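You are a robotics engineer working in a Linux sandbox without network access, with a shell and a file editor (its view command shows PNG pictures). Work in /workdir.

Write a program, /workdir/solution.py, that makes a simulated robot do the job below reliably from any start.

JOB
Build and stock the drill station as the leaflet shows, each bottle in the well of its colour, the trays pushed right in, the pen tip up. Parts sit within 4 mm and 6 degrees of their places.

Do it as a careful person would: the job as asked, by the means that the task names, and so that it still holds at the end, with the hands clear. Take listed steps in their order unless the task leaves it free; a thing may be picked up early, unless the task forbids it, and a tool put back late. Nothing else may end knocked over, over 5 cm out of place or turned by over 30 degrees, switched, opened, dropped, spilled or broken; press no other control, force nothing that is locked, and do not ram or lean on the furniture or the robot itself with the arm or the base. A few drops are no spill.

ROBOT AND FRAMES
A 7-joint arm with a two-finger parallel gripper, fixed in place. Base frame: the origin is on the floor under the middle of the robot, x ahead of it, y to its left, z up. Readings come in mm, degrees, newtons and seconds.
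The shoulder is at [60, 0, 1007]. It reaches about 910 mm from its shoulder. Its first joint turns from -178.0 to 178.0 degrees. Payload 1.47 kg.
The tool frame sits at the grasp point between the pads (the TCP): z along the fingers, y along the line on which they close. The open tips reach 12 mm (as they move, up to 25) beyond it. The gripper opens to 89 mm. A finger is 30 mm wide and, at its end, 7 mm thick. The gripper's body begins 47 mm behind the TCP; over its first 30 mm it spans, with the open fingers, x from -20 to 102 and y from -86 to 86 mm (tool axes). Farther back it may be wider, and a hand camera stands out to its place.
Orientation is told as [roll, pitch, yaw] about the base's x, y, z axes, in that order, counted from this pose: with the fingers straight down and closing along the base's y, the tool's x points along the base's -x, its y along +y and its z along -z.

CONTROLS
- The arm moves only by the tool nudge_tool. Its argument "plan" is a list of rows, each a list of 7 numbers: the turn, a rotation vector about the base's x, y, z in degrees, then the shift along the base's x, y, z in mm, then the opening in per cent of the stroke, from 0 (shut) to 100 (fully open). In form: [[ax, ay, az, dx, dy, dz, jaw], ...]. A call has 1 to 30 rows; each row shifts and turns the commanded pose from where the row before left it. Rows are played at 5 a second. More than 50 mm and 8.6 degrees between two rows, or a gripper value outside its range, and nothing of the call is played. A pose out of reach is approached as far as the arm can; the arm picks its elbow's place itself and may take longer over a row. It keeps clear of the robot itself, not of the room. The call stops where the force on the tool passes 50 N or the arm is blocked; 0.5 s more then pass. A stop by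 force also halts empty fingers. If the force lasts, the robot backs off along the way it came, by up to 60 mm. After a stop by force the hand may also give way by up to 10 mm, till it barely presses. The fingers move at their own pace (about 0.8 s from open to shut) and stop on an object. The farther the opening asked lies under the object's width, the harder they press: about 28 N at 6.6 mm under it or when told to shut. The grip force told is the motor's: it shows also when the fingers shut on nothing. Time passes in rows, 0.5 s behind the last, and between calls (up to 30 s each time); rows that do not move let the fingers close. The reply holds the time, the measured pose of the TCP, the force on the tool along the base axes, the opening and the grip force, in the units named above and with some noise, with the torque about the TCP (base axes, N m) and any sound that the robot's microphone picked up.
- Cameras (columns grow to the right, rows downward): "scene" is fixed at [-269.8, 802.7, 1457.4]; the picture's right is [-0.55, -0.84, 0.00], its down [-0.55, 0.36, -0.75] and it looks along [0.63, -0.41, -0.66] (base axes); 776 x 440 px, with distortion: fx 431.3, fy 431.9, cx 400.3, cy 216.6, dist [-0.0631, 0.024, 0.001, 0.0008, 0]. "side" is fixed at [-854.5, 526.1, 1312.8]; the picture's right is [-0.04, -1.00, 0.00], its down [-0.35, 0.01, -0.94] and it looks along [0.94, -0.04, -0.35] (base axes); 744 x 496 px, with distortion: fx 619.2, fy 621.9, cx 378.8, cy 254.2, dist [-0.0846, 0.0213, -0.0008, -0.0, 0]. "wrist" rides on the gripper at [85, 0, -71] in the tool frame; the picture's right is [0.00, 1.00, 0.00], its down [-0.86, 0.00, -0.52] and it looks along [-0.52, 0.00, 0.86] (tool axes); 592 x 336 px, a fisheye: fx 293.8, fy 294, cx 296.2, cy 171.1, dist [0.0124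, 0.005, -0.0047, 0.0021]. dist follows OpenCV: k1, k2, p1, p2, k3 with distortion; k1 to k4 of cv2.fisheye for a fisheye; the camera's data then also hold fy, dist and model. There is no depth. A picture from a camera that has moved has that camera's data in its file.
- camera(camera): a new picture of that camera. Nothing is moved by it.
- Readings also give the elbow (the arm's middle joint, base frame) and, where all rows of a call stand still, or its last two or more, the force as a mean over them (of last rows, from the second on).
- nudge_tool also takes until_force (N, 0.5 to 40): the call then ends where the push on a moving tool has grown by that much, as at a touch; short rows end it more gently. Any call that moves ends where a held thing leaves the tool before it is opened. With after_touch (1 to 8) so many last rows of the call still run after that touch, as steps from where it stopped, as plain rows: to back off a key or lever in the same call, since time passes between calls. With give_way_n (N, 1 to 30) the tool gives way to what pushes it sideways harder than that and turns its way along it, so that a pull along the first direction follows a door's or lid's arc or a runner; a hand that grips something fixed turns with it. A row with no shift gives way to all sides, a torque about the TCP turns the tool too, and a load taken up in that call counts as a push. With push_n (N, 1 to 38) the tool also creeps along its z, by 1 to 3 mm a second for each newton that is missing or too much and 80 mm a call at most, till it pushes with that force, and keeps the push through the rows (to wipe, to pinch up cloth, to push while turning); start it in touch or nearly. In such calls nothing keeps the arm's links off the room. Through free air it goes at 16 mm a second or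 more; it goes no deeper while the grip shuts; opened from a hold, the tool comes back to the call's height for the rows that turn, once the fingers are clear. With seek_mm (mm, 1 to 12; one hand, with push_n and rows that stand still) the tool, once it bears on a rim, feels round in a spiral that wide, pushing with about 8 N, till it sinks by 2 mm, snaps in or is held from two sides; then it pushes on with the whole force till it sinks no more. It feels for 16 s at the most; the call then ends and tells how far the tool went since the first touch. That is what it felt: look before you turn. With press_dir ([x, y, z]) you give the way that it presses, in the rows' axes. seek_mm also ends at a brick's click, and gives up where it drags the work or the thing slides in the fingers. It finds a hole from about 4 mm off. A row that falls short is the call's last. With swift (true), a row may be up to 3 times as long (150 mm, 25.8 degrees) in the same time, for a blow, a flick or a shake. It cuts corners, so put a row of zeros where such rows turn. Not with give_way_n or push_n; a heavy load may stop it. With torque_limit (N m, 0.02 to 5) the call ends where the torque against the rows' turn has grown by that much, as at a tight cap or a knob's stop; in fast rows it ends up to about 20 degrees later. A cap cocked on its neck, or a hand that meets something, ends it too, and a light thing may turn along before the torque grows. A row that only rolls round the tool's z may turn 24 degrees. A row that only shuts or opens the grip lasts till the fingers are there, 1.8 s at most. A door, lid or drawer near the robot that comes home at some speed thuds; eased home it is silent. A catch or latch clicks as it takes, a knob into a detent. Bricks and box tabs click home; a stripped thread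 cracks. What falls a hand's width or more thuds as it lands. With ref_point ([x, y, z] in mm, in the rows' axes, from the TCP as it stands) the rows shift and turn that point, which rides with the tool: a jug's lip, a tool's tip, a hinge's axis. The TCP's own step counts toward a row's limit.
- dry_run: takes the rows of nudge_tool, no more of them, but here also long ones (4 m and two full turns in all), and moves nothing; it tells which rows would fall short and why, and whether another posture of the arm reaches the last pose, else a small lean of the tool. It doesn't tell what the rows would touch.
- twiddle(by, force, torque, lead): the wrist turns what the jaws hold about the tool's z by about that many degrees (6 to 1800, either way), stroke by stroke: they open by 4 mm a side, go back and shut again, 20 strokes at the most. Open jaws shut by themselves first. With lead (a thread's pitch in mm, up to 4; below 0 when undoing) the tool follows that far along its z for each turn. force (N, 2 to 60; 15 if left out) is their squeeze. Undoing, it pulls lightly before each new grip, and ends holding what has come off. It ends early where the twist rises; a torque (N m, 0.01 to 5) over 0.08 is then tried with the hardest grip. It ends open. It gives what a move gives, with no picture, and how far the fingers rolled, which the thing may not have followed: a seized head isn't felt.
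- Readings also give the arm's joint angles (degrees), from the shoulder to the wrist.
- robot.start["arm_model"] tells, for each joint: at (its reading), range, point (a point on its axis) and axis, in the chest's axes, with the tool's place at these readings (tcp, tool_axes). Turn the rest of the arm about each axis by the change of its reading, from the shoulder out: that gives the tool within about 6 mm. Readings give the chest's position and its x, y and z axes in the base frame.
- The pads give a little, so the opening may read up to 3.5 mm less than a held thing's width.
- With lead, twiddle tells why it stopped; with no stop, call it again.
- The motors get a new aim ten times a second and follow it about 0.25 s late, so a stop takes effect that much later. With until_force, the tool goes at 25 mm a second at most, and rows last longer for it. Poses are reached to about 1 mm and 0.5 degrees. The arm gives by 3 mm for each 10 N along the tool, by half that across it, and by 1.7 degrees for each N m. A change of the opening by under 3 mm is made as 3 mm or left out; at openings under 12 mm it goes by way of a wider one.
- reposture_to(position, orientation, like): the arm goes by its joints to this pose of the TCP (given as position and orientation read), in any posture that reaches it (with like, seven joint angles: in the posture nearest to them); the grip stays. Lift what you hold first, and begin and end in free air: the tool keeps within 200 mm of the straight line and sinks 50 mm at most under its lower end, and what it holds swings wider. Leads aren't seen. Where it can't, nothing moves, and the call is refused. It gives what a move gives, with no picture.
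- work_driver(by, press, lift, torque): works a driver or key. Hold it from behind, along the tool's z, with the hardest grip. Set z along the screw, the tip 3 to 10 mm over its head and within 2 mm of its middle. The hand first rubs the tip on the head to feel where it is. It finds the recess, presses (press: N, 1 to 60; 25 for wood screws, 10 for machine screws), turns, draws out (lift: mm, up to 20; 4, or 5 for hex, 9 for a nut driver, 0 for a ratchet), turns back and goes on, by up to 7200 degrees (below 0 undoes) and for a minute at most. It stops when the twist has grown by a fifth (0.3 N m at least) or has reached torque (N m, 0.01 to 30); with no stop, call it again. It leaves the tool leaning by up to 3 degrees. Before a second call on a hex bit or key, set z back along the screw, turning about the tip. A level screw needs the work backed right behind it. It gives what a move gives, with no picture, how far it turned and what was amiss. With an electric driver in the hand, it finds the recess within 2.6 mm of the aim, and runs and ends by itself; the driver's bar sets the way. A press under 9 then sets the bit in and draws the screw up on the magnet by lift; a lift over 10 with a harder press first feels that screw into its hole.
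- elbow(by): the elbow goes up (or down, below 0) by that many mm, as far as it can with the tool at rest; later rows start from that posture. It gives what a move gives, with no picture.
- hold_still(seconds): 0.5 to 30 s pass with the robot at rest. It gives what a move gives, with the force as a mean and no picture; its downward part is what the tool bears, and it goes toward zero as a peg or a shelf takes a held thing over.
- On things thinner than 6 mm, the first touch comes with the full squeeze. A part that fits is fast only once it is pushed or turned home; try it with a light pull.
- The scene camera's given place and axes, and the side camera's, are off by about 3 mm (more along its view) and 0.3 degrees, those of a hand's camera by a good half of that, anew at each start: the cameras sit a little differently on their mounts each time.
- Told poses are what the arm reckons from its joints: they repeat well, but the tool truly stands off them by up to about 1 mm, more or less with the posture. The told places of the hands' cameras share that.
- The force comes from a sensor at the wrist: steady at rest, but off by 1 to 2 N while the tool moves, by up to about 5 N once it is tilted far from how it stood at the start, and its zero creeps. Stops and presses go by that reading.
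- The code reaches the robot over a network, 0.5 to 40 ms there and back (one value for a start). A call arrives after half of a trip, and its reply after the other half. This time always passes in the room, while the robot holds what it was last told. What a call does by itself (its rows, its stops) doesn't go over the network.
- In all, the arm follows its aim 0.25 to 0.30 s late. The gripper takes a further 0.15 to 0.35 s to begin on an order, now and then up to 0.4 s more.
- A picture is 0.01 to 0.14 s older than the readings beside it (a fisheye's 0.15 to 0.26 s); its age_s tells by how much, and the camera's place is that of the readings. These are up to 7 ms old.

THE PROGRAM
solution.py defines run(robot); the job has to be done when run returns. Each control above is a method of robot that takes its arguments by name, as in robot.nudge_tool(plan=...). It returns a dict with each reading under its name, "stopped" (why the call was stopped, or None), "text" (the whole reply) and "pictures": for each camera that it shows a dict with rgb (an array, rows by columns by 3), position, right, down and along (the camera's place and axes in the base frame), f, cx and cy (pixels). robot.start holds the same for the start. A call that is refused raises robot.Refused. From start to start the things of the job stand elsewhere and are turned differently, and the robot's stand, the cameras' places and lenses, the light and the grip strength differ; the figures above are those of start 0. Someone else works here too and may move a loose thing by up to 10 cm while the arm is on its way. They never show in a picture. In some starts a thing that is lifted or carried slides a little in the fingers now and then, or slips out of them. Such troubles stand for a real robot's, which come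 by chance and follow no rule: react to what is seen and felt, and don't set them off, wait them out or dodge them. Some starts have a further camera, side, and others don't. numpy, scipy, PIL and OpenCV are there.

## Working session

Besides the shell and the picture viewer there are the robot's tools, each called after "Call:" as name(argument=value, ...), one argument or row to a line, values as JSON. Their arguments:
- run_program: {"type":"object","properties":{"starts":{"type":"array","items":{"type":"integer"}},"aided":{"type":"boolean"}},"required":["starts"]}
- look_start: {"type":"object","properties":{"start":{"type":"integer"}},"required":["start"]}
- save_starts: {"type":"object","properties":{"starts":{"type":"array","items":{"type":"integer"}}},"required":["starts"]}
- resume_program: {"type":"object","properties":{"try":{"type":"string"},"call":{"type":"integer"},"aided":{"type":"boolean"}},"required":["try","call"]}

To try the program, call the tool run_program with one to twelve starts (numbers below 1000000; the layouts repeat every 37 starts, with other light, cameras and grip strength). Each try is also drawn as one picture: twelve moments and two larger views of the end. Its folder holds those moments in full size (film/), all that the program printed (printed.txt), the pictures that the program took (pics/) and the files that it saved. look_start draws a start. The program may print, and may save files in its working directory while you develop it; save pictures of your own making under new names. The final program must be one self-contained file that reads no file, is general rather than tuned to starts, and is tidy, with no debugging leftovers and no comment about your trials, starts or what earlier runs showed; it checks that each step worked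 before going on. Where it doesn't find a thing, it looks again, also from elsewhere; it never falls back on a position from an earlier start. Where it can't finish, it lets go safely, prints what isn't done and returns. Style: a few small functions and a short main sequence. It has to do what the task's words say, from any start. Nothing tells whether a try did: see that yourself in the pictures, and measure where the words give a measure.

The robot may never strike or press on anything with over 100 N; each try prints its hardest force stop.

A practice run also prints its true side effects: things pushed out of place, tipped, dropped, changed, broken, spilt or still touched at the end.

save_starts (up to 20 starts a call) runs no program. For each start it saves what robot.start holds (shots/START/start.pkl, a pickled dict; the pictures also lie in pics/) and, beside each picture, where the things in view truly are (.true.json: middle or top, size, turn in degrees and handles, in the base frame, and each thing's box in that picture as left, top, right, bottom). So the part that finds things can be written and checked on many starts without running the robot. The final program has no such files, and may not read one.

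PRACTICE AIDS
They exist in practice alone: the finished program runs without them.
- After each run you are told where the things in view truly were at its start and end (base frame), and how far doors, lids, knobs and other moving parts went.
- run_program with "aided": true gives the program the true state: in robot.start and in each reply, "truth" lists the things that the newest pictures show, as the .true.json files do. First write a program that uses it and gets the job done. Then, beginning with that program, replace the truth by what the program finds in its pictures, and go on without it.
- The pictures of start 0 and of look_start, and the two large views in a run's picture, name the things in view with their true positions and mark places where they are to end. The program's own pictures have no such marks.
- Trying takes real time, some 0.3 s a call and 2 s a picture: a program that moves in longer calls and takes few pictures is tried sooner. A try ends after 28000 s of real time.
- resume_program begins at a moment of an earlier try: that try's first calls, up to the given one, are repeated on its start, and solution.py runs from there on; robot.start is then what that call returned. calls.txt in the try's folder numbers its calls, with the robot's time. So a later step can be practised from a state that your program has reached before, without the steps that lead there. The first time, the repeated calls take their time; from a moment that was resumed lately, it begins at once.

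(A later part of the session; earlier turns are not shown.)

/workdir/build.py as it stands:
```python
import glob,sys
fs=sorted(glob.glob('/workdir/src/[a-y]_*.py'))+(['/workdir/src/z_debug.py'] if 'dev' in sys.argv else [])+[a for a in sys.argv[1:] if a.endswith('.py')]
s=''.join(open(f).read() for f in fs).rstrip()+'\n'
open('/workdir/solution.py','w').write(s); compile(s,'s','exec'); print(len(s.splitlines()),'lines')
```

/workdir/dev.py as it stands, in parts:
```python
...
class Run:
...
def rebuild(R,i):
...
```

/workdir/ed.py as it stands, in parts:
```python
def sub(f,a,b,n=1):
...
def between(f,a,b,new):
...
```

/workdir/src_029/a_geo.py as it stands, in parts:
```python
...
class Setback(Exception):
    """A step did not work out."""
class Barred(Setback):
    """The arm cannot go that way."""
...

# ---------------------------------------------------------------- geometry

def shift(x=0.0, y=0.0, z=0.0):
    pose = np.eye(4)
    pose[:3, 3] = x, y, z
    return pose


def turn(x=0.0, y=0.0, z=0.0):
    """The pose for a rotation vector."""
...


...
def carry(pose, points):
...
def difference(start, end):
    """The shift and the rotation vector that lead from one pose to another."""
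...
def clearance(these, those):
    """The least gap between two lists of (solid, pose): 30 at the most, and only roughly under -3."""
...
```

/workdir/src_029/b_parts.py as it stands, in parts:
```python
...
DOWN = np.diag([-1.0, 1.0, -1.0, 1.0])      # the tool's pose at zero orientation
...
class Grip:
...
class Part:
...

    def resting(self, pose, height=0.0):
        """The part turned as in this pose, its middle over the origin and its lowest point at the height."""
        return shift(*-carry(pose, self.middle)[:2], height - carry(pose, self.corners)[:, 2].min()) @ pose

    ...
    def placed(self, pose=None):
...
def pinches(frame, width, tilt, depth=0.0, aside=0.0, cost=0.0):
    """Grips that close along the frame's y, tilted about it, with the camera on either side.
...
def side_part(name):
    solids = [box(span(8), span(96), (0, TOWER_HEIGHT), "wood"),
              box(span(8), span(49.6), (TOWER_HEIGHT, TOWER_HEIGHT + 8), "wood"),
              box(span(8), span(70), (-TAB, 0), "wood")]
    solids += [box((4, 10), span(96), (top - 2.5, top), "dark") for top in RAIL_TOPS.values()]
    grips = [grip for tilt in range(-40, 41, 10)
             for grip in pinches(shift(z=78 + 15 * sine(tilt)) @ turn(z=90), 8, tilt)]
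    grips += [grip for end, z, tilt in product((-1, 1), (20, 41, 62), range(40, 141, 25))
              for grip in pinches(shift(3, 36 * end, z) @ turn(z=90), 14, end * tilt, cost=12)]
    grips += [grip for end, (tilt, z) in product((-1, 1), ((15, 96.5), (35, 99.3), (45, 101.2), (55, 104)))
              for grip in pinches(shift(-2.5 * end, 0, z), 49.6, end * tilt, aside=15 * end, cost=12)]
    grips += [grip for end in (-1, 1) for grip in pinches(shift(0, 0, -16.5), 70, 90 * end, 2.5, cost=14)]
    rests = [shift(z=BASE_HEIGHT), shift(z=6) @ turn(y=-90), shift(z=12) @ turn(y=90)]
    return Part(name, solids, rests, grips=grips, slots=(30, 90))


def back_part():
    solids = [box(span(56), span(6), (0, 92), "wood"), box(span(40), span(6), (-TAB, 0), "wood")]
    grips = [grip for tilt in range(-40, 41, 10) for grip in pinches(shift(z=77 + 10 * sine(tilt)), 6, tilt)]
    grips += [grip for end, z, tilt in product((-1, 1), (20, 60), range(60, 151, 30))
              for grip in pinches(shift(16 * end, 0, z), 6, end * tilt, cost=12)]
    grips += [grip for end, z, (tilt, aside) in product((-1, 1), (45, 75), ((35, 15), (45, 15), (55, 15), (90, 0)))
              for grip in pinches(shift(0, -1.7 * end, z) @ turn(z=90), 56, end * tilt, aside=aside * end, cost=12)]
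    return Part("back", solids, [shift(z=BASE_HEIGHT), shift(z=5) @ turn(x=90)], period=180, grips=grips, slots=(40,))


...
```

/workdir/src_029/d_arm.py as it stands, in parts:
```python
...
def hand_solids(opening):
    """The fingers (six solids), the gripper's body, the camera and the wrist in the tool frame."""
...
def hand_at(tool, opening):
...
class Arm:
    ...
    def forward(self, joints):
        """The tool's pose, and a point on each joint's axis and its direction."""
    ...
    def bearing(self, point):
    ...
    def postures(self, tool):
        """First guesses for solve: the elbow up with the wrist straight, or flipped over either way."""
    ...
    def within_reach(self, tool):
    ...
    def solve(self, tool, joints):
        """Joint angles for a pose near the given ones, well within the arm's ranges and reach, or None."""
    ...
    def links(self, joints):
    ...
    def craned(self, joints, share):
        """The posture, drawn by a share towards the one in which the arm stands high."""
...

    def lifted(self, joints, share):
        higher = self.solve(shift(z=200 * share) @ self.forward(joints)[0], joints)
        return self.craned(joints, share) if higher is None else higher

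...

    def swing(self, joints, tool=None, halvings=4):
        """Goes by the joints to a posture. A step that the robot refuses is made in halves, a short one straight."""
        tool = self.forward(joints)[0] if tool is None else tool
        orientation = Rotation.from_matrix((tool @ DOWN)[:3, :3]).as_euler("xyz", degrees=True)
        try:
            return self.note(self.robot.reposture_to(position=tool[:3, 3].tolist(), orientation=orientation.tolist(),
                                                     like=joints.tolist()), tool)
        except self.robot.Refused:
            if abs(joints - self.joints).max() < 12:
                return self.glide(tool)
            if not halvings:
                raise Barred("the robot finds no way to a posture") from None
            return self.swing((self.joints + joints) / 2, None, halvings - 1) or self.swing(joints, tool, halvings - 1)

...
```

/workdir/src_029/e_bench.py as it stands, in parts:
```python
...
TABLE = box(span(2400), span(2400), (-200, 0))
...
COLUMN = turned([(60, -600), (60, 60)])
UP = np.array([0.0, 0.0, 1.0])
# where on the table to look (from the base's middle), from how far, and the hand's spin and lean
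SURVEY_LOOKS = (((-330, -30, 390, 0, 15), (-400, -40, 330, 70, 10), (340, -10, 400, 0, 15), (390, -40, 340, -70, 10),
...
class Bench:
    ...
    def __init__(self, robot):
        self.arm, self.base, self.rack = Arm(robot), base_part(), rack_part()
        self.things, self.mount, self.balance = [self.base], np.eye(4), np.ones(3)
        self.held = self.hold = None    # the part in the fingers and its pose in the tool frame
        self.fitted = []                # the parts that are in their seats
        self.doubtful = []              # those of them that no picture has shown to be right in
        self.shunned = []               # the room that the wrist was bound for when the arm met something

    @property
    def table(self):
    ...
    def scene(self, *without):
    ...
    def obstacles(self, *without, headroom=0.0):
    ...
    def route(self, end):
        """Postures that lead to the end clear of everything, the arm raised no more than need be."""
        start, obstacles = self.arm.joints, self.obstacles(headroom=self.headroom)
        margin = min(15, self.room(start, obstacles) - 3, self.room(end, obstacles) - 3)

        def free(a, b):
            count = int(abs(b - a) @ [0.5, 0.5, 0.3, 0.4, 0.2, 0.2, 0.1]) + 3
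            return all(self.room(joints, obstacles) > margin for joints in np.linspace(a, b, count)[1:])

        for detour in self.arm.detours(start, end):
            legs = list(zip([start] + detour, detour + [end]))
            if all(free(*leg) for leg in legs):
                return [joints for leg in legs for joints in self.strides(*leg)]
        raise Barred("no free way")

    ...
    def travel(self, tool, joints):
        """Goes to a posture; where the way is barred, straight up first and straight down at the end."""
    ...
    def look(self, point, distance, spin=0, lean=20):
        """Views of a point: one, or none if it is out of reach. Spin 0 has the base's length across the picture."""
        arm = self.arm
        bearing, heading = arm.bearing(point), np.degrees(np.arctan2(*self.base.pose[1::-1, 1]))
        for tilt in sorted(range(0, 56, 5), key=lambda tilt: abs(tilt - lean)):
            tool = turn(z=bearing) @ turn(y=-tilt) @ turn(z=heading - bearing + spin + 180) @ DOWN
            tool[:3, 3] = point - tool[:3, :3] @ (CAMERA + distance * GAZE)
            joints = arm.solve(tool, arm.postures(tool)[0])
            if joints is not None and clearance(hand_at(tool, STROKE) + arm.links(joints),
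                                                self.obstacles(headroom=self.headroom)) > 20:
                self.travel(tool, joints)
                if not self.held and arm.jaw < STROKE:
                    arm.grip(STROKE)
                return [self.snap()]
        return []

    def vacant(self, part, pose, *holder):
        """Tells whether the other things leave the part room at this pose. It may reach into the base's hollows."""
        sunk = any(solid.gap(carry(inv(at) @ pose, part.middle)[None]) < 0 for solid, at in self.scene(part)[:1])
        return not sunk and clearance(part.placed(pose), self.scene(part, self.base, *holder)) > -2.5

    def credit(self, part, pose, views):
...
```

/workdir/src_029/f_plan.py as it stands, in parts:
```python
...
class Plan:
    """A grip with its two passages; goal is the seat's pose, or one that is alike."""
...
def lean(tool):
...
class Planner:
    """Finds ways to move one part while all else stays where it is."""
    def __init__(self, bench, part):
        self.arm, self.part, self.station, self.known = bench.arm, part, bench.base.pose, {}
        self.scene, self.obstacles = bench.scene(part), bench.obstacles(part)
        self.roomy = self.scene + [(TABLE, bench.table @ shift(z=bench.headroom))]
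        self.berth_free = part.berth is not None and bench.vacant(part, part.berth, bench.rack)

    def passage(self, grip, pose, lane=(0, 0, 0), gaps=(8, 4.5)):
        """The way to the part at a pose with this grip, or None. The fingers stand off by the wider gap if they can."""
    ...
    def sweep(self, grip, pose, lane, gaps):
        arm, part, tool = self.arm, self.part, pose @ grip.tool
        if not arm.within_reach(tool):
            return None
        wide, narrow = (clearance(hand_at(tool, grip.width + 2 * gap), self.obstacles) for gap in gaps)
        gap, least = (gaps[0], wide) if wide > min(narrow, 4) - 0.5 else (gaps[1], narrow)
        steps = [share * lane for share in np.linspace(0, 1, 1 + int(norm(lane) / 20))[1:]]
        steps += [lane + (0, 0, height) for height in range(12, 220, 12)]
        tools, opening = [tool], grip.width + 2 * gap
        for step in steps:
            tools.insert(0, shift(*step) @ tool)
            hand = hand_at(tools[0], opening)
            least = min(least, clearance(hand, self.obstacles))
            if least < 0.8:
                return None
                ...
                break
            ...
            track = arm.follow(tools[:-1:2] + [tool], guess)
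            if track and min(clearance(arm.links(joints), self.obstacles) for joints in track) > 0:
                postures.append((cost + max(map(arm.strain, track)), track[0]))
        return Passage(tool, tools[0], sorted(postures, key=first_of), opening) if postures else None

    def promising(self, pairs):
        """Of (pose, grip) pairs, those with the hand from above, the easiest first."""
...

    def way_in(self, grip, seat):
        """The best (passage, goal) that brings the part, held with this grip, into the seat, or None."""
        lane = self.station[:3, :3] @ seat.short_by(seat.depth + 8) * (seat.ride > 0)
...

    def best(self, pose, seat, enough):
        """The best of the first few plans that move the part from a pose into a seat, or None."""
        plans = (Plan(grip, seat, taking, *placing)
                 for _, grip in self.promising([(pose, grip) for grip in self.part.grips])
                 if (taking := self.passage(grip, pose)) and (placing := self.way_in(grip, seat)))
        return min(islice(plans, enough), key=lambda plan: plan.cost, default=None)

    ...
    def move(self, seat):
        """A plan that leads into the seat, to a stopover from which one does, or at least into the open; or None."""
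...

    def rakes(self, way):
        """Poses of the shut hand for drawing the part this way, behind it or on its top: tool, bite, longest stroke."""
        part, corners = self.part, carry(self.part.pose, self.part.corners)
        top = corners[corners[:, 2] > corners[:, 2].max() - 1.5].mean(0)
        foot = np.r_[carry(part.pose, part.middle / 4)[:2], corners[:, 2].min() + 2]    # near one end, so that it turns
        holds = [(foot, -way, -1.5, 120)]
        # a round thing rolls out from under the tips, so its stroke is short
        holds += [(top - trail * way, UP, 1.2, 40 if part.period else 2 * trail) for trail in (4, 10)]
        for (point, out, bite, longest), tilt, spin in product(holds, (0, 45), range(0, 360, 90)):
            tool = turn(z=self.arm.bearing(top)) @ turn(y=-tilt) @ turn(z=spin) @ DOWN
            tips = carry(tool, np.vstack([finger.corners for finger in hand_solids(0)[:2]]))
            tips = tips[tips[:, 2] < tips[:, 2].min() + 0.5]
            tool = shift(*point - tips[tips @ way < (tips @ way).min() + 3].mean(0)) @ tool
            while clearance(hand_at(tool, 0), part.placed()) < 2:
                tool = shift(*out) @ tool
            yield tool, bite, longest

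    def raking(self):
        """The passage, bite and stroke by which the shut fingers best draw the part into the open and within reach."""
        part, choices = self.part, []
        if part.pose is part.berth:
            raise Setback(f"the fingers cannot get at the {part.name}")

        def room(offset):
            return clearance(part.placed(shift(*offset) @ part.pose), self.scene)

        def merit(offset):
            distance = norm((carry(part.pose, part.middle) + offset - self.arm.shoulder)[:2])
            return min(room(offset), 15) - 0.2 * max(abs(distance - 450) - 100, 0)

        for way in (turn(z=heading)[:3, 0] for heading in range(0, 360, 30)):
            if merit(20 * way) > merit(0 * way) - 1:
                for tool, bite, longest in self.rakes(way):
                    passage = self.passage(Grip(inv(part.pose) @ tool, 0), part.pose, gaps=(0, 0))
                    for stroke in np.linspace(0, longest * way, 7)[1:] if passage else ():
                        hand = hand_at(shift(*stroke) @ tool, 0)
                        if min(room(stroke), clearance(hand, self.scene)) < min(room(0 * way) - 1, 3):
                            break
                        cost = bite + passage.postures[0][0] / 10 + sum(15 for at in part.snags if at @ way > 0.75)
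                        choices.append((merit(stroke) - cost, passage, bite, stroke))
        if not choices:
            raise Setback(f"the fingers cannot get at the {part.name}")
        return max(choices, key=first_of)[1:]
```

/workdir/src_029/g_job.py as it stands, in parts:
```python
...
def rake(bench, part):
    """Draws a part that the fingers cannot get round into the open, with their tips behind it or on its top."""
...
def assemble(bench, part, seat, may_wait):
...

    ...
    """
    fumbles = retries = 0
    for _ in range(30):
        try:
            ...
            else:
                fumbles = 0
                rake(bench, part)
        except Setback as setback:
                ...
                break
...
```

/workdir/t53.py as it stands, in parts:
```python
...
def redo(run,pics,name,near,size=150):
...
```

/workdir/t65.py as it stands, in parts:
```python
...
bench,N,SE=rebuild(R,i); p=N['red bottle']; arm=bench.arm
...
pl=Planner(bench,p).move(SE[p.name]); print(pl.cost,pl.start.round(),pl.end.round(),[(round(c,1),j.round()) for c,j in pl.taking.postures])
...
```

```bash
cd /workdir && python - <<'E'
from ed import *
between('d_arm.py','    def lifted(self, joints, share):','    def swing(self, joints','''    def shifted(self, joints, share, offset):
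        moved = self.solve(shift(*share * offset) @ self.forward(joints)[0], joints)
        return self.craned(joints, share) if moved is None else moved

    def detours(self, start, end, haven):
        """Lists of postures to pass between two others: none at first, then ever higher ones, then nearer the haven."""
        def lifted(joints, share):
            return self.shifted(joints, share, 200 * UP)

        def sheltered(joints, share):
            return self.shifted(joints, share, haven - self.forward(joints)[0][:3, 3])

        yield []
        for kinds in ((lifted, self.craned), (sheltered,)):
            for share, changed in product((0.15, 0.3, 0.5, 0.75, 1), kinds):
                yield [changed((start + end) / 2, share)]
                yield [changed(start, share), changed(end, share)]

''')
sub('e_bench.py','UP = np.array([0.0, 0.0, 1.0])\n','')
sub('a_geo.py','''# ---------------------------------------------------------------- geometry

''','''# ---------------------------------------------------------------- geometry

UP = np.array([0.0, 0.0, 1.0])


''')
sub('e_bench.py','self.arm.detours(start, end):','self.arm.detours(start, end, haven=carry(self.table, 250 * UP)):')
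sub('e_bench.py','''        self.shunned = []
        raise Setback("the arm finds no way")
''','''        self.shunned, self.barred = [], self.barred + [joints]
        raise Barred("the arm finds no way")

    def attainable(self, joints):
        return all(abs(joints - barred).max() > 12 for barred in self.barred)
''')
sub('e_bench.py','''when the arm met something
''','''when the arm met something
        self.barred = []                # the postures to which no way was found
''')
sub('e_bench.py','''                self.travel(tool, joints)
                if not self.held''','''                try:
                    self.travel(tool, joints)
                except Barred:
                    break
                if not self.held''')
sub('f_plan.py','''        self.arm, self.part, self.station, self.known = bench.arm, part, bench.base.pose, {}
        self.scene, self.obstacles = bench.scene(part), bench.obstacles(part)
''','''        self.arm, self.part, self.station, self.known = bench.arm, part, bench.base.pose, {}
        self.scene, self.obstacles, self.attainable = bench.scene(part), bench.obstacles(part), bench.attainable
''')
sub('f_plan.py','''            if track and min(clearance(arm.links(joints), self.obstacles) for joints in track) > 0:
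''','''            if track and self.attainable(track[0]) and all(clearance(arm.links(at), self.obstacles) > 0 for at in track):
''')
sub('g_job.py','''    fumbles = retries = 0
''','''    fumbles, retries, bench.barred = 0, 0, []
''')
sub('g_job.py','''                fumbles = 0
                rake(''','''                fumbles, bench.barred = 0, []
                rake(''')
E
awk 'length>120' src/[a-g]_*.py; sed -n '/def shifted/,/def swing/p' src/d_arm.py | head -5
python - <<'E'
import re
s=open('/workdir/t65.py').read().split("for d in list")[0]
exec(s)
import time; t=time.time(); r=bench.route(pl.start); print(len(r),time.time()-t,[arm.forward(j)[0][:3,3].round() for j in r])
bench.barred=[pl.start]; pl=Planner(bench,p).move(SE[p.name]); print(pl.cost,pl.start.round(),pl.end.round())
E
```

```text
            if track and self.attainable(track[0]) and all(clearance(arm.links(at), self.obstacles) > 0 for at in track):
    def shifted(self, joints, share, offset):
        moved = self.solve(shift(*share * offset) @ self.forward(joints)[0], joints)
        return self.craned(joints, share) if moved is None else moved

    def detours(self, start, end, haven):
9.557317168189106 [  13.   60.   67.   78.  -54.   77. -150.] [  67.  -58.  -72.  150.  -58.   71. -147.] [(np.float64(2.6), array([  13.,   60.,   67.,   78.,  -54.,   77., -150.])), (np.float64(3.3), array([ 95.,  66., -75.,  77.,  63.,  82., 153.]))]
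[ 55.  10.  -0. 117.  -1.  34. -28.] 58.4
24.350275439704433 21.825664596831984
2 0.27216172218322754 [array([373., 432., 862.]), array([443., 507., 857.])]
10.410827292905235 [ 54.  27.  -1. 107.  -2.  26.   5.] [ -4. -21.   4. 159. -27.  44. 106.]
```

```bash
cd /workdir && python - <<'E'
from ed import *
sub('f_plan.py','''            if track and self.attainable(track[0]) and all(clearance(arm.links(at), self.obstacles) > 0 for at in track):
''','''            if track and self.attainable(track[0]) and all(clearance(arm.links(j), self.obstacles) > 0 for j in track):
''')
sub('b_parts.py','''    grips += [grip for end, z, (tilt, aside) in product((-1, 1), (45, 75), ((35, 15), (45, 15), (55, 15), (90, 0)))
              for grip in pinches(shift(0, -1.7 * end, z) @ turn(z=90), 56, end * tilt, aside=aside * end, cost=12)]
''','''    flat = chain(product((45, 75), (35, 45, 55, 70, 90)), product((17, 47), (110, 125, 140)))
    grips += [grip for end, (z, tilt) in product((-1, 1), flat)
              for grip in pinches(shift(0, -1.7 * end, z) @ turn(z=90), 56, end * tilt,
                                  aside=15 * end * np.sign(90 - tilt), cost=12)]
''')
sub('b_parts.py','''    grips += [grip for end in (-1, 1) for grip in pinches(shift(0, 0, -16.5), 70, 90 * end, 2.5, cost=14)]
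''','''    grips += [grip for end, (tilt, z) in product((-1, 1), ((145, -5.8), (135, -7.7), (125, -10.5)))
              for grip in pinches(shift(-2.5 * end, 0, z), 70, end * tilt, aside=-15 * end, cost=14)]
    grips += [grip for end in (-1, 1) for grip in pinches(shift(0, 0, -16.5), 70, 90 * end, 2.5, cost=14)]
''')
E
awk 'length>120' src/[a-g]_*.py
cat > t66.py <<'E'
from dev import *
R=Run('030_start208')
bench,N,SE=rebuild(R,66)
N['back'].pose=None
CASES={'back':[turn(x=90)],'left side':[turn(y=-90),turn(y=90)],'pen':[turn(y=90)],'red bottle':[turn(y=90)],'blue tray':[turn()],'wax pot':[turn(y=90)]}
print((inv(bench.base.pose)@np.r_[bench.arm.shoulder,1]).round(),(inv(bench.base.pose)@N['rack'].pose)[:3,3].round())
for name in sys.argv[1:]:
    p=N[name]; keep=p.pose
    for rest in CASES[name]:
        for x,y in ((290,160),(100,135),(-150,135),(440,60)):
            row=''
            for yw in range(0,360,30):
                p.pose=bench.base.pose@shift(x,y,-22)@turn(z=yw)@p.resting(rest)
                if clearance(p.placed(),bench.scene(p))<0: row+='.'; continue
                pl=Planner(bench,p)
                if any(pl.passage(g,p.pose) for _,g in pl.promising([(p.pose,g) for g in p.grips])): row+='G'; continue
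                try: pl.raking(); row+='r'
                except Setback: row+='X'
            print(name,(x,y),round(norm((carry(p.pose,p.middle)-bench.arm.shoulder)[:2])),row,flush=True)
    p.pose=keep
E
(timeout 560 python t66.py back pen 'wax pot' > o1.txt &  timeout 560 python t66.py 'left side' 'red bottle' 'blue tray' > o2.txt; wait); cat o1.txt o2.txt
```

```text
[  87. -602.  245.    1.] [285.  49.  -0.]
back (290, 160) 789 GGrrGGGGrrGG
back (100, 135) 737 GGGrGGGGGrGG
back (-150, 135) 774 ............
back (440, 60) 751 X.....r.....
pen (290, 160) 789 rGGGGrrGGGGr
pen (100, 135) 737 rGGGGGrrrGGG
pen (-150, 135) 774 rr...rrr...G
pen (440, 60) 751 ..GGG...GGG.
wax pot (290, 160) 789 GGGGGGGGGGGG
wax pot (100, 135) 737 GGGrGGGGGrGG
wax pot (-150, 135) 774 GGGrrGGGGrrG
wax pot (440, 60) 751 GGrGGrGGrGGr
[  87. -602.  245.    1.] [285.  49.  -0.]
left side (290, 160) 789 rr.rr.rr.r.r
left side (100, 135) 737 rrrrrrrrrrrr
left side (-150, 135) 774 ............
left side (440, 60) 751 ............
left side (290, 160) 789 rr.r.rrr.rr.
left side (100, 135) 737 rrrrrrrrrrrr
left side (-150, 135) 774 ............
left side (440, 60) 751 ............
red bottle (290, 160) 789 GGGGGGGGGGGG
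red bottle (100, 135) 737 GGGGGGGGGGGG
red bottle (-150, 135) 774 GGG..GGGG..G
red bottle (440, 60) 751 GGrrGrrGrGGr
blue tray (290, 160) 789 GrrrGGGrrrGG
blue tray (100, 135) 737 GGGrGGGGGrGG
blue tray (-150, 135) 774 ............
blue tray (440, 60) 751 G.....r.....
```

```bash
cd /workdir && cat > t67.py <<'E'
from dev import *
import collections
R=Run('030_start208')
bench,N,SE=rebuild(R,66)
N['back'].pose=None; N['right side'].pose=None
p=N['left side']
for rest in (turn(y=-90),turn(y=90)):
  for x,y in ((290,165),(100,135),(30,-140)):
    for yw in (90,105,270,285):
        p.pose=P=bench.base.pose@shift(x,y,-22)@turn(z=yw)@p.resting(rest); pl=Planner(bench,p)
        c=collections.Counter()
        for _,g in pl.promising([(P,g) for g in p.grips]):
            if g.width<20: continue
            tool=P@g.tool; k=f'{g.width:.0f}/{lean(tool):.0f}:'
            if not bench.arm.within_reach(tool): c[k+'reach']+=1; continue
            h=hand_at(tool,g.width+9)
            if clearance(h,pl.obstacles)<0.8: c[k+('table%.1f'%clearance(h,[(TABLE,bench.table)]) if clearance(h,[(TABLE,bench.table)])<.8 else 'hand')]+=1; continue
            if not pl.passage(g,P): c[k+'pass']+=1; continue
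            c[k+'OK']+=1
        print((x,y),yw,(bench.base.pose[:3,:3].T@P[:3,2]).round(1)[1],' '.join(c))
E
python t67.py
```

```text
(290, 165) 90 -1.0 70/0:reach 50/35:hand 50/45:hand 70/35:reach 50/55:hand 50/45:table-8.4 70/45:reach 50/55:table-28.3 70/55:reach
(290, 165) 105 -1.0 70/0:reach 50/35:hand 50/45:hand 70/35:reach 50/55:hand 50/45:table-8.4 70/45:reach 50/55:table-12.5 70/55:reach
(290, 165) 270 1.0 70/0:reach 50/35:reach 50/45:reach 50/55:reach 70/35:OK 70/45:hand 70/35:hand 70/55:hand 70/45:table-11.4 70/55:table-30.7
(290, 165) 285 1.0 70/0:reach 50/35:reach 50/45:reach 50/55:reach 70/35:hand 70/45:hand 70/55:hand 70/45:table-11.4 70/55:table-14.9
(100, 135) 90 -1.0 70/0:reach 50/35:hand 50/45:hand 70/35:reach 50/55:hand 50/45:table-8.4 70/45:reach 50/55:table-28.3 70/55:reach
(100, 135) 105 -1.0 70/0:reach 50/35:hand 50/45:hand 70/35:reach 50/55:hand 50/45:table-8.4 70/45:reach 50/55:table-28.3 70/55:reach
(100, 135) 270 1.0 70/0:hand 50/35:reach 50/45:reach 50/55:reach 70/35:hand 70/45:hand 70/55:hand 70/45:table-11.4 70/55:table-30.7
(100, 135) 285 1.0 70/0:hand 50/35:reach 50/45:reach 50/55:reach 70/35:hand 70/45:hand 70/55:hand 70/45:table-11.4 70/55:table-30.7
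(30, -140) 90 -1.0 70/0:hand 50/35:OK 50/45:OK 70/35:hand 50/55:OK 50/45:table-8.4 70/45:table-11.4 50/55:table-12.5 70/55:reach 70/45:hand
(30, -140) 105 -1.0 70/0:hand 50/35:OK 50/45:OK 70/35:hand 50/55:OK 50/45:table-8.4 70/45:table-11.4 50/55:table-12.5 70/55:reach 70/45:hand
(30, -140) 270 1.0 70/0:OK 50/35:hand 50/45:table-8.4 50/55:reach 70/35:OK 50/45:hand 70/45:OK 70/55:OK 70/45:table-11.4 70/55:table-14.9
(30, -140) 285 1.0 70/0:OK 50/35:hand 50/45:table-8.4 50/55:reach 70/35:OK 50/45:hand 70/45:OK 70/55:OK 70/45:table-11.4 70/55:table-14.9
(290, 165) 90 1.0 70/0:reach 50/35:reach 50/45:reach 50/55:reach 70/35:OK 70/45:OK 70/55:hand 70/45:table-5.4 70/55:table-24.7
(290, 165) 105 1.0 70/0:reach 50/35:reach 50/45:reach 50/55:reach 70/35:hand 70/45:hand 70/55:hand 70/45:table-5.4 70/55:table-24.7
(290, 165) 270 -1.0 70/0:reach 50/35:hand 50/45:hand 70/35:reach 50/55:hand 50/45:table-2.4 70/45:reach 50/55:table-22.3 70/55:reach
(290, 165) 285 -1.0 70/0:reach 50/35:hand 50/45:hand 70/35:reach 50/55:hand 50/45:table-2.4 70/45:reach 50/55:table-6.5 70/55:reach
(100, 135) 90 1.0 70/0:hand 50/35:reach 50/45:reach 50/55:reach 70/35:hand 70/45:hand 70/55:hand 70/45:table-5.4 70/55:table-24.7
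(100, 135) 105 1.0 70/0:hand 50/35:reach 50/45:reach 50/55:reach 70/35:hand 70/45:hand 70/55:hand 70/45:table-5.4 70/55:table-24.7
(100, 135) 270 -1.0 70/0:reach 50/35:hand 50/45:hand 70/35:reach 50/55:hand 50/45:table-2.4 70/45:reach 50/55:table-22.3 70/55:reach
(100, 135) 285 -1.0 70/0:reach 50/35:hand 50/45:hand 70/35:reach 50/55:hand 50/45:table-2.4 70/45:reach 50/55:table-22.3 70/55:reach
(30, -140) 90 1.0 70/0:OK 50/35:hand 50/45:table-2.4 50/55:reach 70/35:OK 50/45:hand 70/45:OK 70/55:OK 70/45:table-5.4 70/55:table-8.9
(30, -140) 105 1.0 70/0:OK 50/35:hand 50/45:table-2.4 50/55:reach 70/35:OK 50/45:hand 70/45:OK 70/55:OK 70/45:table-5.4 70/55:table-8.9
(30, -140) 270 -1.0 70/0:hand 50/35:OK 50/45:OK 70/35:hand 50/55:OK 50/45:table-2.4 70/45:table-5.4 50/55:table-6.5 70/55:reach 70/45:hand
(30, -140) 285 -1.0 70/0:hand 50/35:OK 50/45:OK 70/35:hand 50/55:OK 50/45:table-2.4 70/45:table-5.4 50/55:table-6.5 70/55:reach 70/45:hand
```

```bash
cd /workdir && cat > t68.py <<'E'
from t53 import *
for pics in ([66,67,68],[72,73,74],[159,160,161]):
    b,p,seat,V=redo('030_start208',pics,'back',(300,80,0))
    t=time.time(); pl=Planner(b,p).move(seat); print(pl and (round(pl.cost,1),round(lean(pl.taking.tool)),pl.grip.width,pl.seat is seat,pl.goal[:3,3].round(),pl.goal[2,2].round(1)),round(time.time()-t))
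E
python t68.py
```

```text
030_start208 back True ((array([256. ,  66.6, -19. ]), np.float64(90.0)), np.float64(0.91)) 2s
None 10
030_start208 back True ((array([301.2,  77.7,   7.9]), np.float64(106.3)), np.float64(0.77)) 41s
(np.float64(28.1), 19, 56, False, array([  70., -135.,  -19.]), np.float64(0.0)) 10
030_start208 back True ((array([298.2, 106.4, -13.4]), np.float64(93.5)), np.float64(0.85)) 2s
(np.float64(24.2), 17, 56, False, array([  70., -135.,  -19.]), np.float64(0.0)) 9
```

```bash
cd /workdir && python - <<'E'
from ed import *
sub('e_bench.py','''        return not sunk and clearance(part.placed(pose), self.scene(part, self.base, *holder)) > -2.5
''','''        solids = part.placed(pose) + part.placed(shift(z=4) @ pose)     # there is no room under what lies on a mat
        return not sunk and clearance(solids, self.scene(part, self.base, *holder)) > -2.5
''')
sub('f_plan.py','''    def way_in(self, grip, seat):
''','''    def takings(self, pose):
        """The grips that can get at the part at a pose, with their passages."""
        for _, grip in self.promising([(pose, grip) for grip in self.part.grips]):
            if passage := self.passage(grip, pose):
                yield grip, passage

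    def way_in(self, grip, seat):
''')
sub('f_plan.py','''        plans = (Plan(grip, seat, taking, *placing)
                 for _, grip in self.promising([(pose, grip) for grip in self.part.grips])
                 if (taking := self.passage(grip, pose)) and (placing := self.way_in(grip, seat)))
''','''        plans = (Plan(grip, seat, taking, *placing)
                 for grip, taking in self.takings(pose) if (placing := self.way_in(grip, seat)))
''')
sub('f_plan.py','''        return max(choices, key=first_of)[1:]
''','''        choices.sort(key=first_of, reverse=True)
        freeing = (choice for choice in choices[:150] if any(self.takings(shift(*choice[3]) @ part.pose)))
        return next(freeing, choices[0])[1:]
''')
sub('f_plan.py','if merit(20 * way) > merit(0 * way) - 1:','if merit(20 * way) > merit(0 * way) - 5:')
E
cat > t69.py <<'E'
from dev import *
import time
R=Run('030_start208')
bench,N,SE=rebuild(R,66)
N['back'].pose=None; N['right side'].pose=None
CASES={'back':[(turn(x=90),290,160,(60,90)),(turn(x=90),100,135,(90,))],'left side':[(turn(y=-90),290,165,(0,90)),(turn(y=-90),100,135,(0,90,270))],
 'pen':[(turn(y=90),290,160,(0,150)),(turn(y=90),100,135,(0,180))],'blue tray':[(turn(),-300,190,(60,90))]}
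for name in sys.argv[1:]:
    p=N[name]; keep=p.pose
    for rest,x,y,yaws in CASES[name]:
        for yw in yaws:
            p.pose=bench.base.pose@shift(x,y,-22)@turn(z=yw)@p.resting(rest); out=[]; t=time.time()
            if name=='blue tray':
                for n in('yellow tray','pink tray','teal tray'): N[n].pose=None
            for k in range(4):
                pl=Planner(bench,p)
                if any(pl.takings(p.pose)): out.append('G'); break
                try: w,b,s=pl.raking()
                except Setback: out.append('X'); break
                out.append(str((bench.base.pose[:3,:3].T@s).round()[:2])+('b' if b<0 else 't')); p.pose=shift(*s)@p.pose
            print(name,(x,y),yw,*out,'%.0fs'%(time.time()-t),flush=True)
    p.pose=keep
E
(timeout 570 python t69.py back pen 'blue tray' > o1.txt &  timeout 570 python t69.py 'left side' > o2.txt; wait); cat o1.txt o2.txt
```

```text
back (290, 160) 60 [19.  5.]b [-19.  -5.]b [19.  5.]b [-19.  -5.]b 17s
back (290, 160) 90 [-77. -21.]b [-19.  -5.]b [-6.  2.]t [-6.  2.]t 21s
back (100, 135) 90 [-28. -28.]b [-19.   5.]b [19.  5.]b [ 9. -9.]t 22s
pen (290, 160) 0 [-116.  -31.]b [-19.  -5.]b [-9. -9.]t [19.  5.]b 52s
pen (290, 160) 150 [-97. -26.]b G 7s
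pen (100, 135) 0 [-39. -10.]b [  5. -19.]b G 22s
pen (100, 135) 180 [ 39. -10.]b [ -5. -19.]b G 31s
blue tray (-300, 190) 60 [-19.   5.]b [-19.   5.]b [-19.   5.]b [-14.  14.]b 12s
blue tray (-300, 190) 90 [-19.   5.]b [-19.   5.]b [-19.   5.]b X 13s
left side (290, 165) 0 [-19.  -5.]b [-19.   5.]b [-39. -10.]b [-19.   5.]b 20s
left side (290, 165) 90 [-19.   5.]b G 4s
left side (100, 135) 0 [-19.  -5.]b [ 6. -2.]t [-6.  2.]t [ 6. -2.]t 20s
left side (100, 135) 90 [-19.   5.]b [116.  31.]b G 8s
left side (100, 135) 270 [-26.   7.]t G 4s
```

```bash
cd /workdir && python - <<'E'
from ed import *
s=open('src/f_plan.py').read()
s=s[:s.index('    def rakes(self, way):')]+'''    def rakes(self, way):
        """Poses of the shut hand for drawing the part this way, behind it or on its top: tool, bite, longest stroke."""
        part, corners = self.part, carry(self.part.pose, self.part.corners)
        top = corners[corners[:, 2] > corners[:, 2].max() - 1.5].mean(0)
        ends = carry(part.pose, np.outer([0.25, 1.75], part.middle))[:, :2]
        holds = [(np.r_[end, corners[:, 2].min() + 2], -way, -1.5, 120) for end in ends]
        # a round thing rolls out from under the tips, so its stroke is short
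        holds += [(top - trail * way, UP, 1.2, 40 if part.period else 2 * trail) for trail in (4, 10)]
        for (point, out, bite, longest), tilt, spin in product(holds, (0, 20, 45), range(0, 360, 90)):
            tool = turn(z=self.arm.bearing(top)) @ turn(y=-tilt) @ turn(z=spin) @ DOWN
            tips = carry(tool, np.vstack([finger.corners for finger in hand_solids(0)[:2]]))
            tips = tips[tips[:, 2] < tips[:, 2].min() + 0.5]
            tool = shift(*point - tips[tips @ way < (tips @ way).min() + 3].mean(0)) @ tool
            while clearance(hand_at(tool, 0), part.placed()) < 2:
                tool, point = shift(*out) @ tool, point + out
            if passage := self.passage(Grip(inv(part.pose) @ tool, 0), part.pose, gaps=(0, 0)):
                yield passage, point, bite, longest

    def strokes(self):
        """All ways to draw the part along without its hitting anything: cost, end pose, passage, bite and stroke."""
        part = self.part
        least = min(clearance(part.placed(), self.scene) - 1, 3)
        for way in (turn(z=heading)[:3, 0] for heading in range(0, 360, 30)):
            snagged = sum(at @ way > 0.75 for at in part.snags)
            for passage, point, bite, longest in self.rakes(way):
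                for stroke in np.linspace(0, longest * way, 7)[1:]:
                    pose = part.dragged(point, stroke)
                    room = clearance(part.placed(pose), self.scene)
                    if min(room, clearance(hand_at(shift(*stroke) @ passage.tool, 0), self.scene)) < least:
                        break
                    distance = norm((carry(pose, part.middle) - self.arm.shoulder)[:2])
                    remote = 0.2 * max(abs(distance - 450) - 100, 0)
                    cost = remote - min(room, 15) + bite + passage.postures[0][0] / 10 + 15 * snagged
                    yield cost, pose, passage, bite, stroke

    def raking(self):
        """The passage, bite and stroke by which the shut fingers best draw the part to where it can be gripped."""
        strokes = [] if self.part.pose is self.part.berth else sorted(self.strokes(), key=first_of)
        if not strokes:
            raise Setback(f"the fingers cannot get at the {self.part.name}")
        return next((stroke for stroke in strokes[:200] if any(self.takings(stroke[1]))), strokes[0])[2:]


'''
open('src/f_plan.py','w').write(s)
sub('b_parts.py','''    def resting(self, pose, height=0.0):
''','''    def dragged(self, point, stroke):
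        """Its pose once this point of it has been drawn along by the stroke; the rest swings in behind."""
        pose, step, drag = self.pose, stroke / 8, 0.3 * self.solids[0].radius ** 2
        for at in point + np.arange(8)[:, None] * step:
            lever = (at - carry(pose, self.middle)) * (1, 1, 0)
            swing = np.degrees(np.cross(lever, step)[2] / (lever @ lever + drag))
            pose = shift(*at + step) @ turn(z=swing) @ shift(*-at) @ pose
        return pose

    def resting(self, pose, height=0.0):
''')
sub('f_plan.py','"""Poses of the shut hand for drawing the part this way, behind it or on its top: tool, bite, longest stroke."""','"""Ways for the shut hand to get behind the part or on its top: passage, point, bite and longest stroke."""')
t=open('t69.py').read()
t=t.replace("try: w,b,s=pl.raking()\n                except Setback: out.append('X'); break","S=sorted(pl.strokes(),key=first_of)\n                if not S: out.append('X'); break\n                c,P,w,b,s=next((x for x in S[:200] if any(pl.takings(x[1]))),S[0]); out.append(len(S))")
t=t.replace("p.pose=shift(*s)@p.pose","out.append('%d°'%difference(p.pose,P)[1][2]); p.pose=P")
open('t69.py','w').write(t)
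E
awk 'length>120' src/[a-g]_*.py; git diff 2>/dev/null | head -1; tail -c 200 src_029/f_plan.py | cat -A | tail -4
(timeout 570 python t69.py back pen 'blue tray' > o1.txt &  timeout 570 python t69.py 'left side' > o2.txt; wait); cat o1.txt o2.txt
```

```text
            raise Setback(f"the fingers cannot get at the {part.name}")$
        return max(choices, key=first_of)[1:]$
$
$
back (290, 160) 60 588 [-39. -10.]b 24° 716 [-116.   31.]b 11° 1236 [-57. -57.]b -18° G 60s
back (290, 160) 90 871 [ -5. -19.]b 13° G 19s
back (100, 135) 90 816 [-28. -28.]b -9° G 22s
pen (290, 160) 0 1029 [-116.   31.]b 25° G 16s
pen (290, 160) 150 1034 [-97.  26.]b 70° G 16s
pen (100, 135) 0 1237 [-39. -10.]b 26° G 19s
pen (100, 135) 180 1178 [-19.  -5.]b 22° G 21s
blue tray (-300, 190) 60 159 [-14. -14.]b -7° G 9s
blue tray (-300, 190) 90 120 [-21.  77.]b -52° G 10s
left side (290, 165) 0 501 [-19.  -5.]b 1° 797 [-116.   31.]b 15° 1076 [-14. -14.]b 1° G 65s
left side (290, 165) 90 409 [-116.  -31.]b -56° G 16s
left side (100, 135) 0 817 [-19.  -5.]b -1° 803 [-19.   5.]b 1° 842 [19. -5.]b 1° 838 [-19.  -5.]b -1° 102s
left side (100, 135) 90 636 [-14.  14.]b 4° 739 [19.  5.]b -6° 705 [-19.   5.]b 4° 772 [19.  5.]b -4° 105s
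left side (100, 135) 270 547 [-9.  9.]t -1° G 25s
```

```bash
cd /workdir && python - <<'E'
from ed import *
sub('f_plan.py','for stroke in strokes[:200] if','for stroke in strokes if')
E
sed -i 's/S\[:200\]/S/' t69.py; cat > t69b.py <<'E'
exec(open('t69.py').read().replace("CASES={","CASES={'x':0,").replace("for name in sys.argv[1:]:","CASES['left side']=[(turn(y=-90),100,135,(int(sys.argv[1]),)),(turn(y=90),-20,135,(int(sys.argv[1])+20,))]\nfor name in ['left side']:"))
E
(timeout 570 python t69b.py 0 > o1.txt &  timeout 570 python t69b.py 90 > o2.txt; wait); cat o1.txt o2.txt
```

```text
left side (100, 135) 0 817 [-19.  -5.]b -1° 803 [-19.   5.]b 1° 842 [85. 85.]b -31° G 80s
left side (-20, 135) 20 408 [116.  31.]b 4° G 22s
left side (100, 135) 90 636 [58. 15.]b 12° G 25s
left side (-20, 135) 110 143 [116. -31.]b 33° G 20s
```

```bash
cd /workdir && cat resume.py; cat b1.py | head -30; python resume.py 030_start208 66 && python build.py dev r.py; cat r.py | cut -c1-160 | tail -25
```

```text
"""resume.py RUN PIC [body.py]: writes r.py which restores the bench as at that picture; prints the call number."""
import sys,pickle,base64,re,zlib
from util import load
d,pic=sys.argv[1],int(sys.argv[2]); S=pickle.load(open(f'runs/{d}/states.pkl','rb')); pic%=len(S); st=dict(S[pic])
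calls=[l.split() for l in open(f'runs/{d}/calls.txt')]; n=[int(c[0]) for c in calls if c[-1]=='camera'][pic]
s0=pickle.load(open(f'runs/{d}/start.pkl','rb')) if __import__('os').path.exists(f'runs/{d}/start.pkl') else load(int(d.split('start')[1])%37)
for name,g,P,sc in st['fits']:
    if sc>.42 and name!=st['held']: st['poses'][name]=P
st.update(fits=None,cam=None,model={k:s0[k] for k in('arm_model','chest position')})
body=open(sys.argv[3]).read() if len(sys.argv)>3 else 'def body(bench, steps):\n    build(bench, [[s] for s in steps if s[0] not in bench.fitted])\n'
open('r.py','w').write(f'''
import base64, zlib
{body}
def _run(robot):
    st = pickle.loads(zlib.decompress(base64.b64decode({base64.b64encode(zlib.compress(pickle.dumps(st)))!r})))
    robot.start.update(st["model"])
    bench, steps = Bench(robot), sum(leaflet_steps(), [])
    bench.things += [p for p, _ in steps] + [bench.rack, leaflet_part()]
    for t in bench.things:
        t.pose = st["poses"].get(t.name)
        if t.name == st["held"]: bench.held, bench.hold, bench.arm.jaw = t, st["hold"], 0
    if not bench.held: bench.arm.jaw = bench.arm.opening
    bench.mount, bench.balance = st["mount"], st["balance"]
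    bench.fitted = [p for p, seat in steps if p.pose is not None and p is not bench.held and norm((p.pose - bench.base.pose @ seat.pose)[:3, 3]) < 8]
    body(bench, steps)
''')
print('resume at call',n,'held',st['held'],st['why'])
def body(bench, steps):
    part, seat = [s for s in steps if s[0].name == "blue tray"][0]
    for rest in (part.rests[1], turn(y=180)):      # practice only: lay the tray gently on its end, then on its back
        planner = Planner(bench, part)
        plan = min(filter(None, (planner.best(part.pose, spot, 2) for spot in planner.spots(rest))), key=lambda plan: plan.cost)
        log("SETUP", r1(plan.goal[:3, 2:].T))
        take(bench, part, plan); deliver(bench, plan); find_again(bench, part)
    build(bench, [s for s in steps if s[0] not in bench.fitted])
resume at call 524 held None look
1879 lines

import base64, zlib
def body(bench, steps):
    build(bench, [[s] for s in steps if s[0] not in bench.fitted])

def _run(robot):
    st = pickle.loads(zlib.decompress(base64.b64decode(b'eJyNmHtcjNkfx1NT6eaSitwKrxJ+0sUluzXn6DbWECEVUTPNM6ZMzZiLGhVJjDSLzLhkLRHR+q1Lq7VavzlJUhKldrP5SdFMk9YkKil
    robot.start.update(st["model"])
    bench, steps = Bench(robot), sum(leaflet_steps(), [])
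    bench.things += [p for p, _ in steps] + [bench.rack, leaflet_part()]
    for t in bench.things:
        t.pose = st["poses"].get(t.name)
        if t.name == st["held"]: bench.held, bench.hold, bench.arm.jaw = t, st["hold"], 0
    if not bench.held: bench.arm.jaw = bench.arm.opening
    bench.mount, bench.balance = st["mount"], st["balance"]
    bench.fitted = [p for p, seat in steps if p.pose is not None and p is not bench.held and norm((p.pose - bench.base.pose @ seat.pose)[:3, 3]) < 8]
    body(bench, steps)
```

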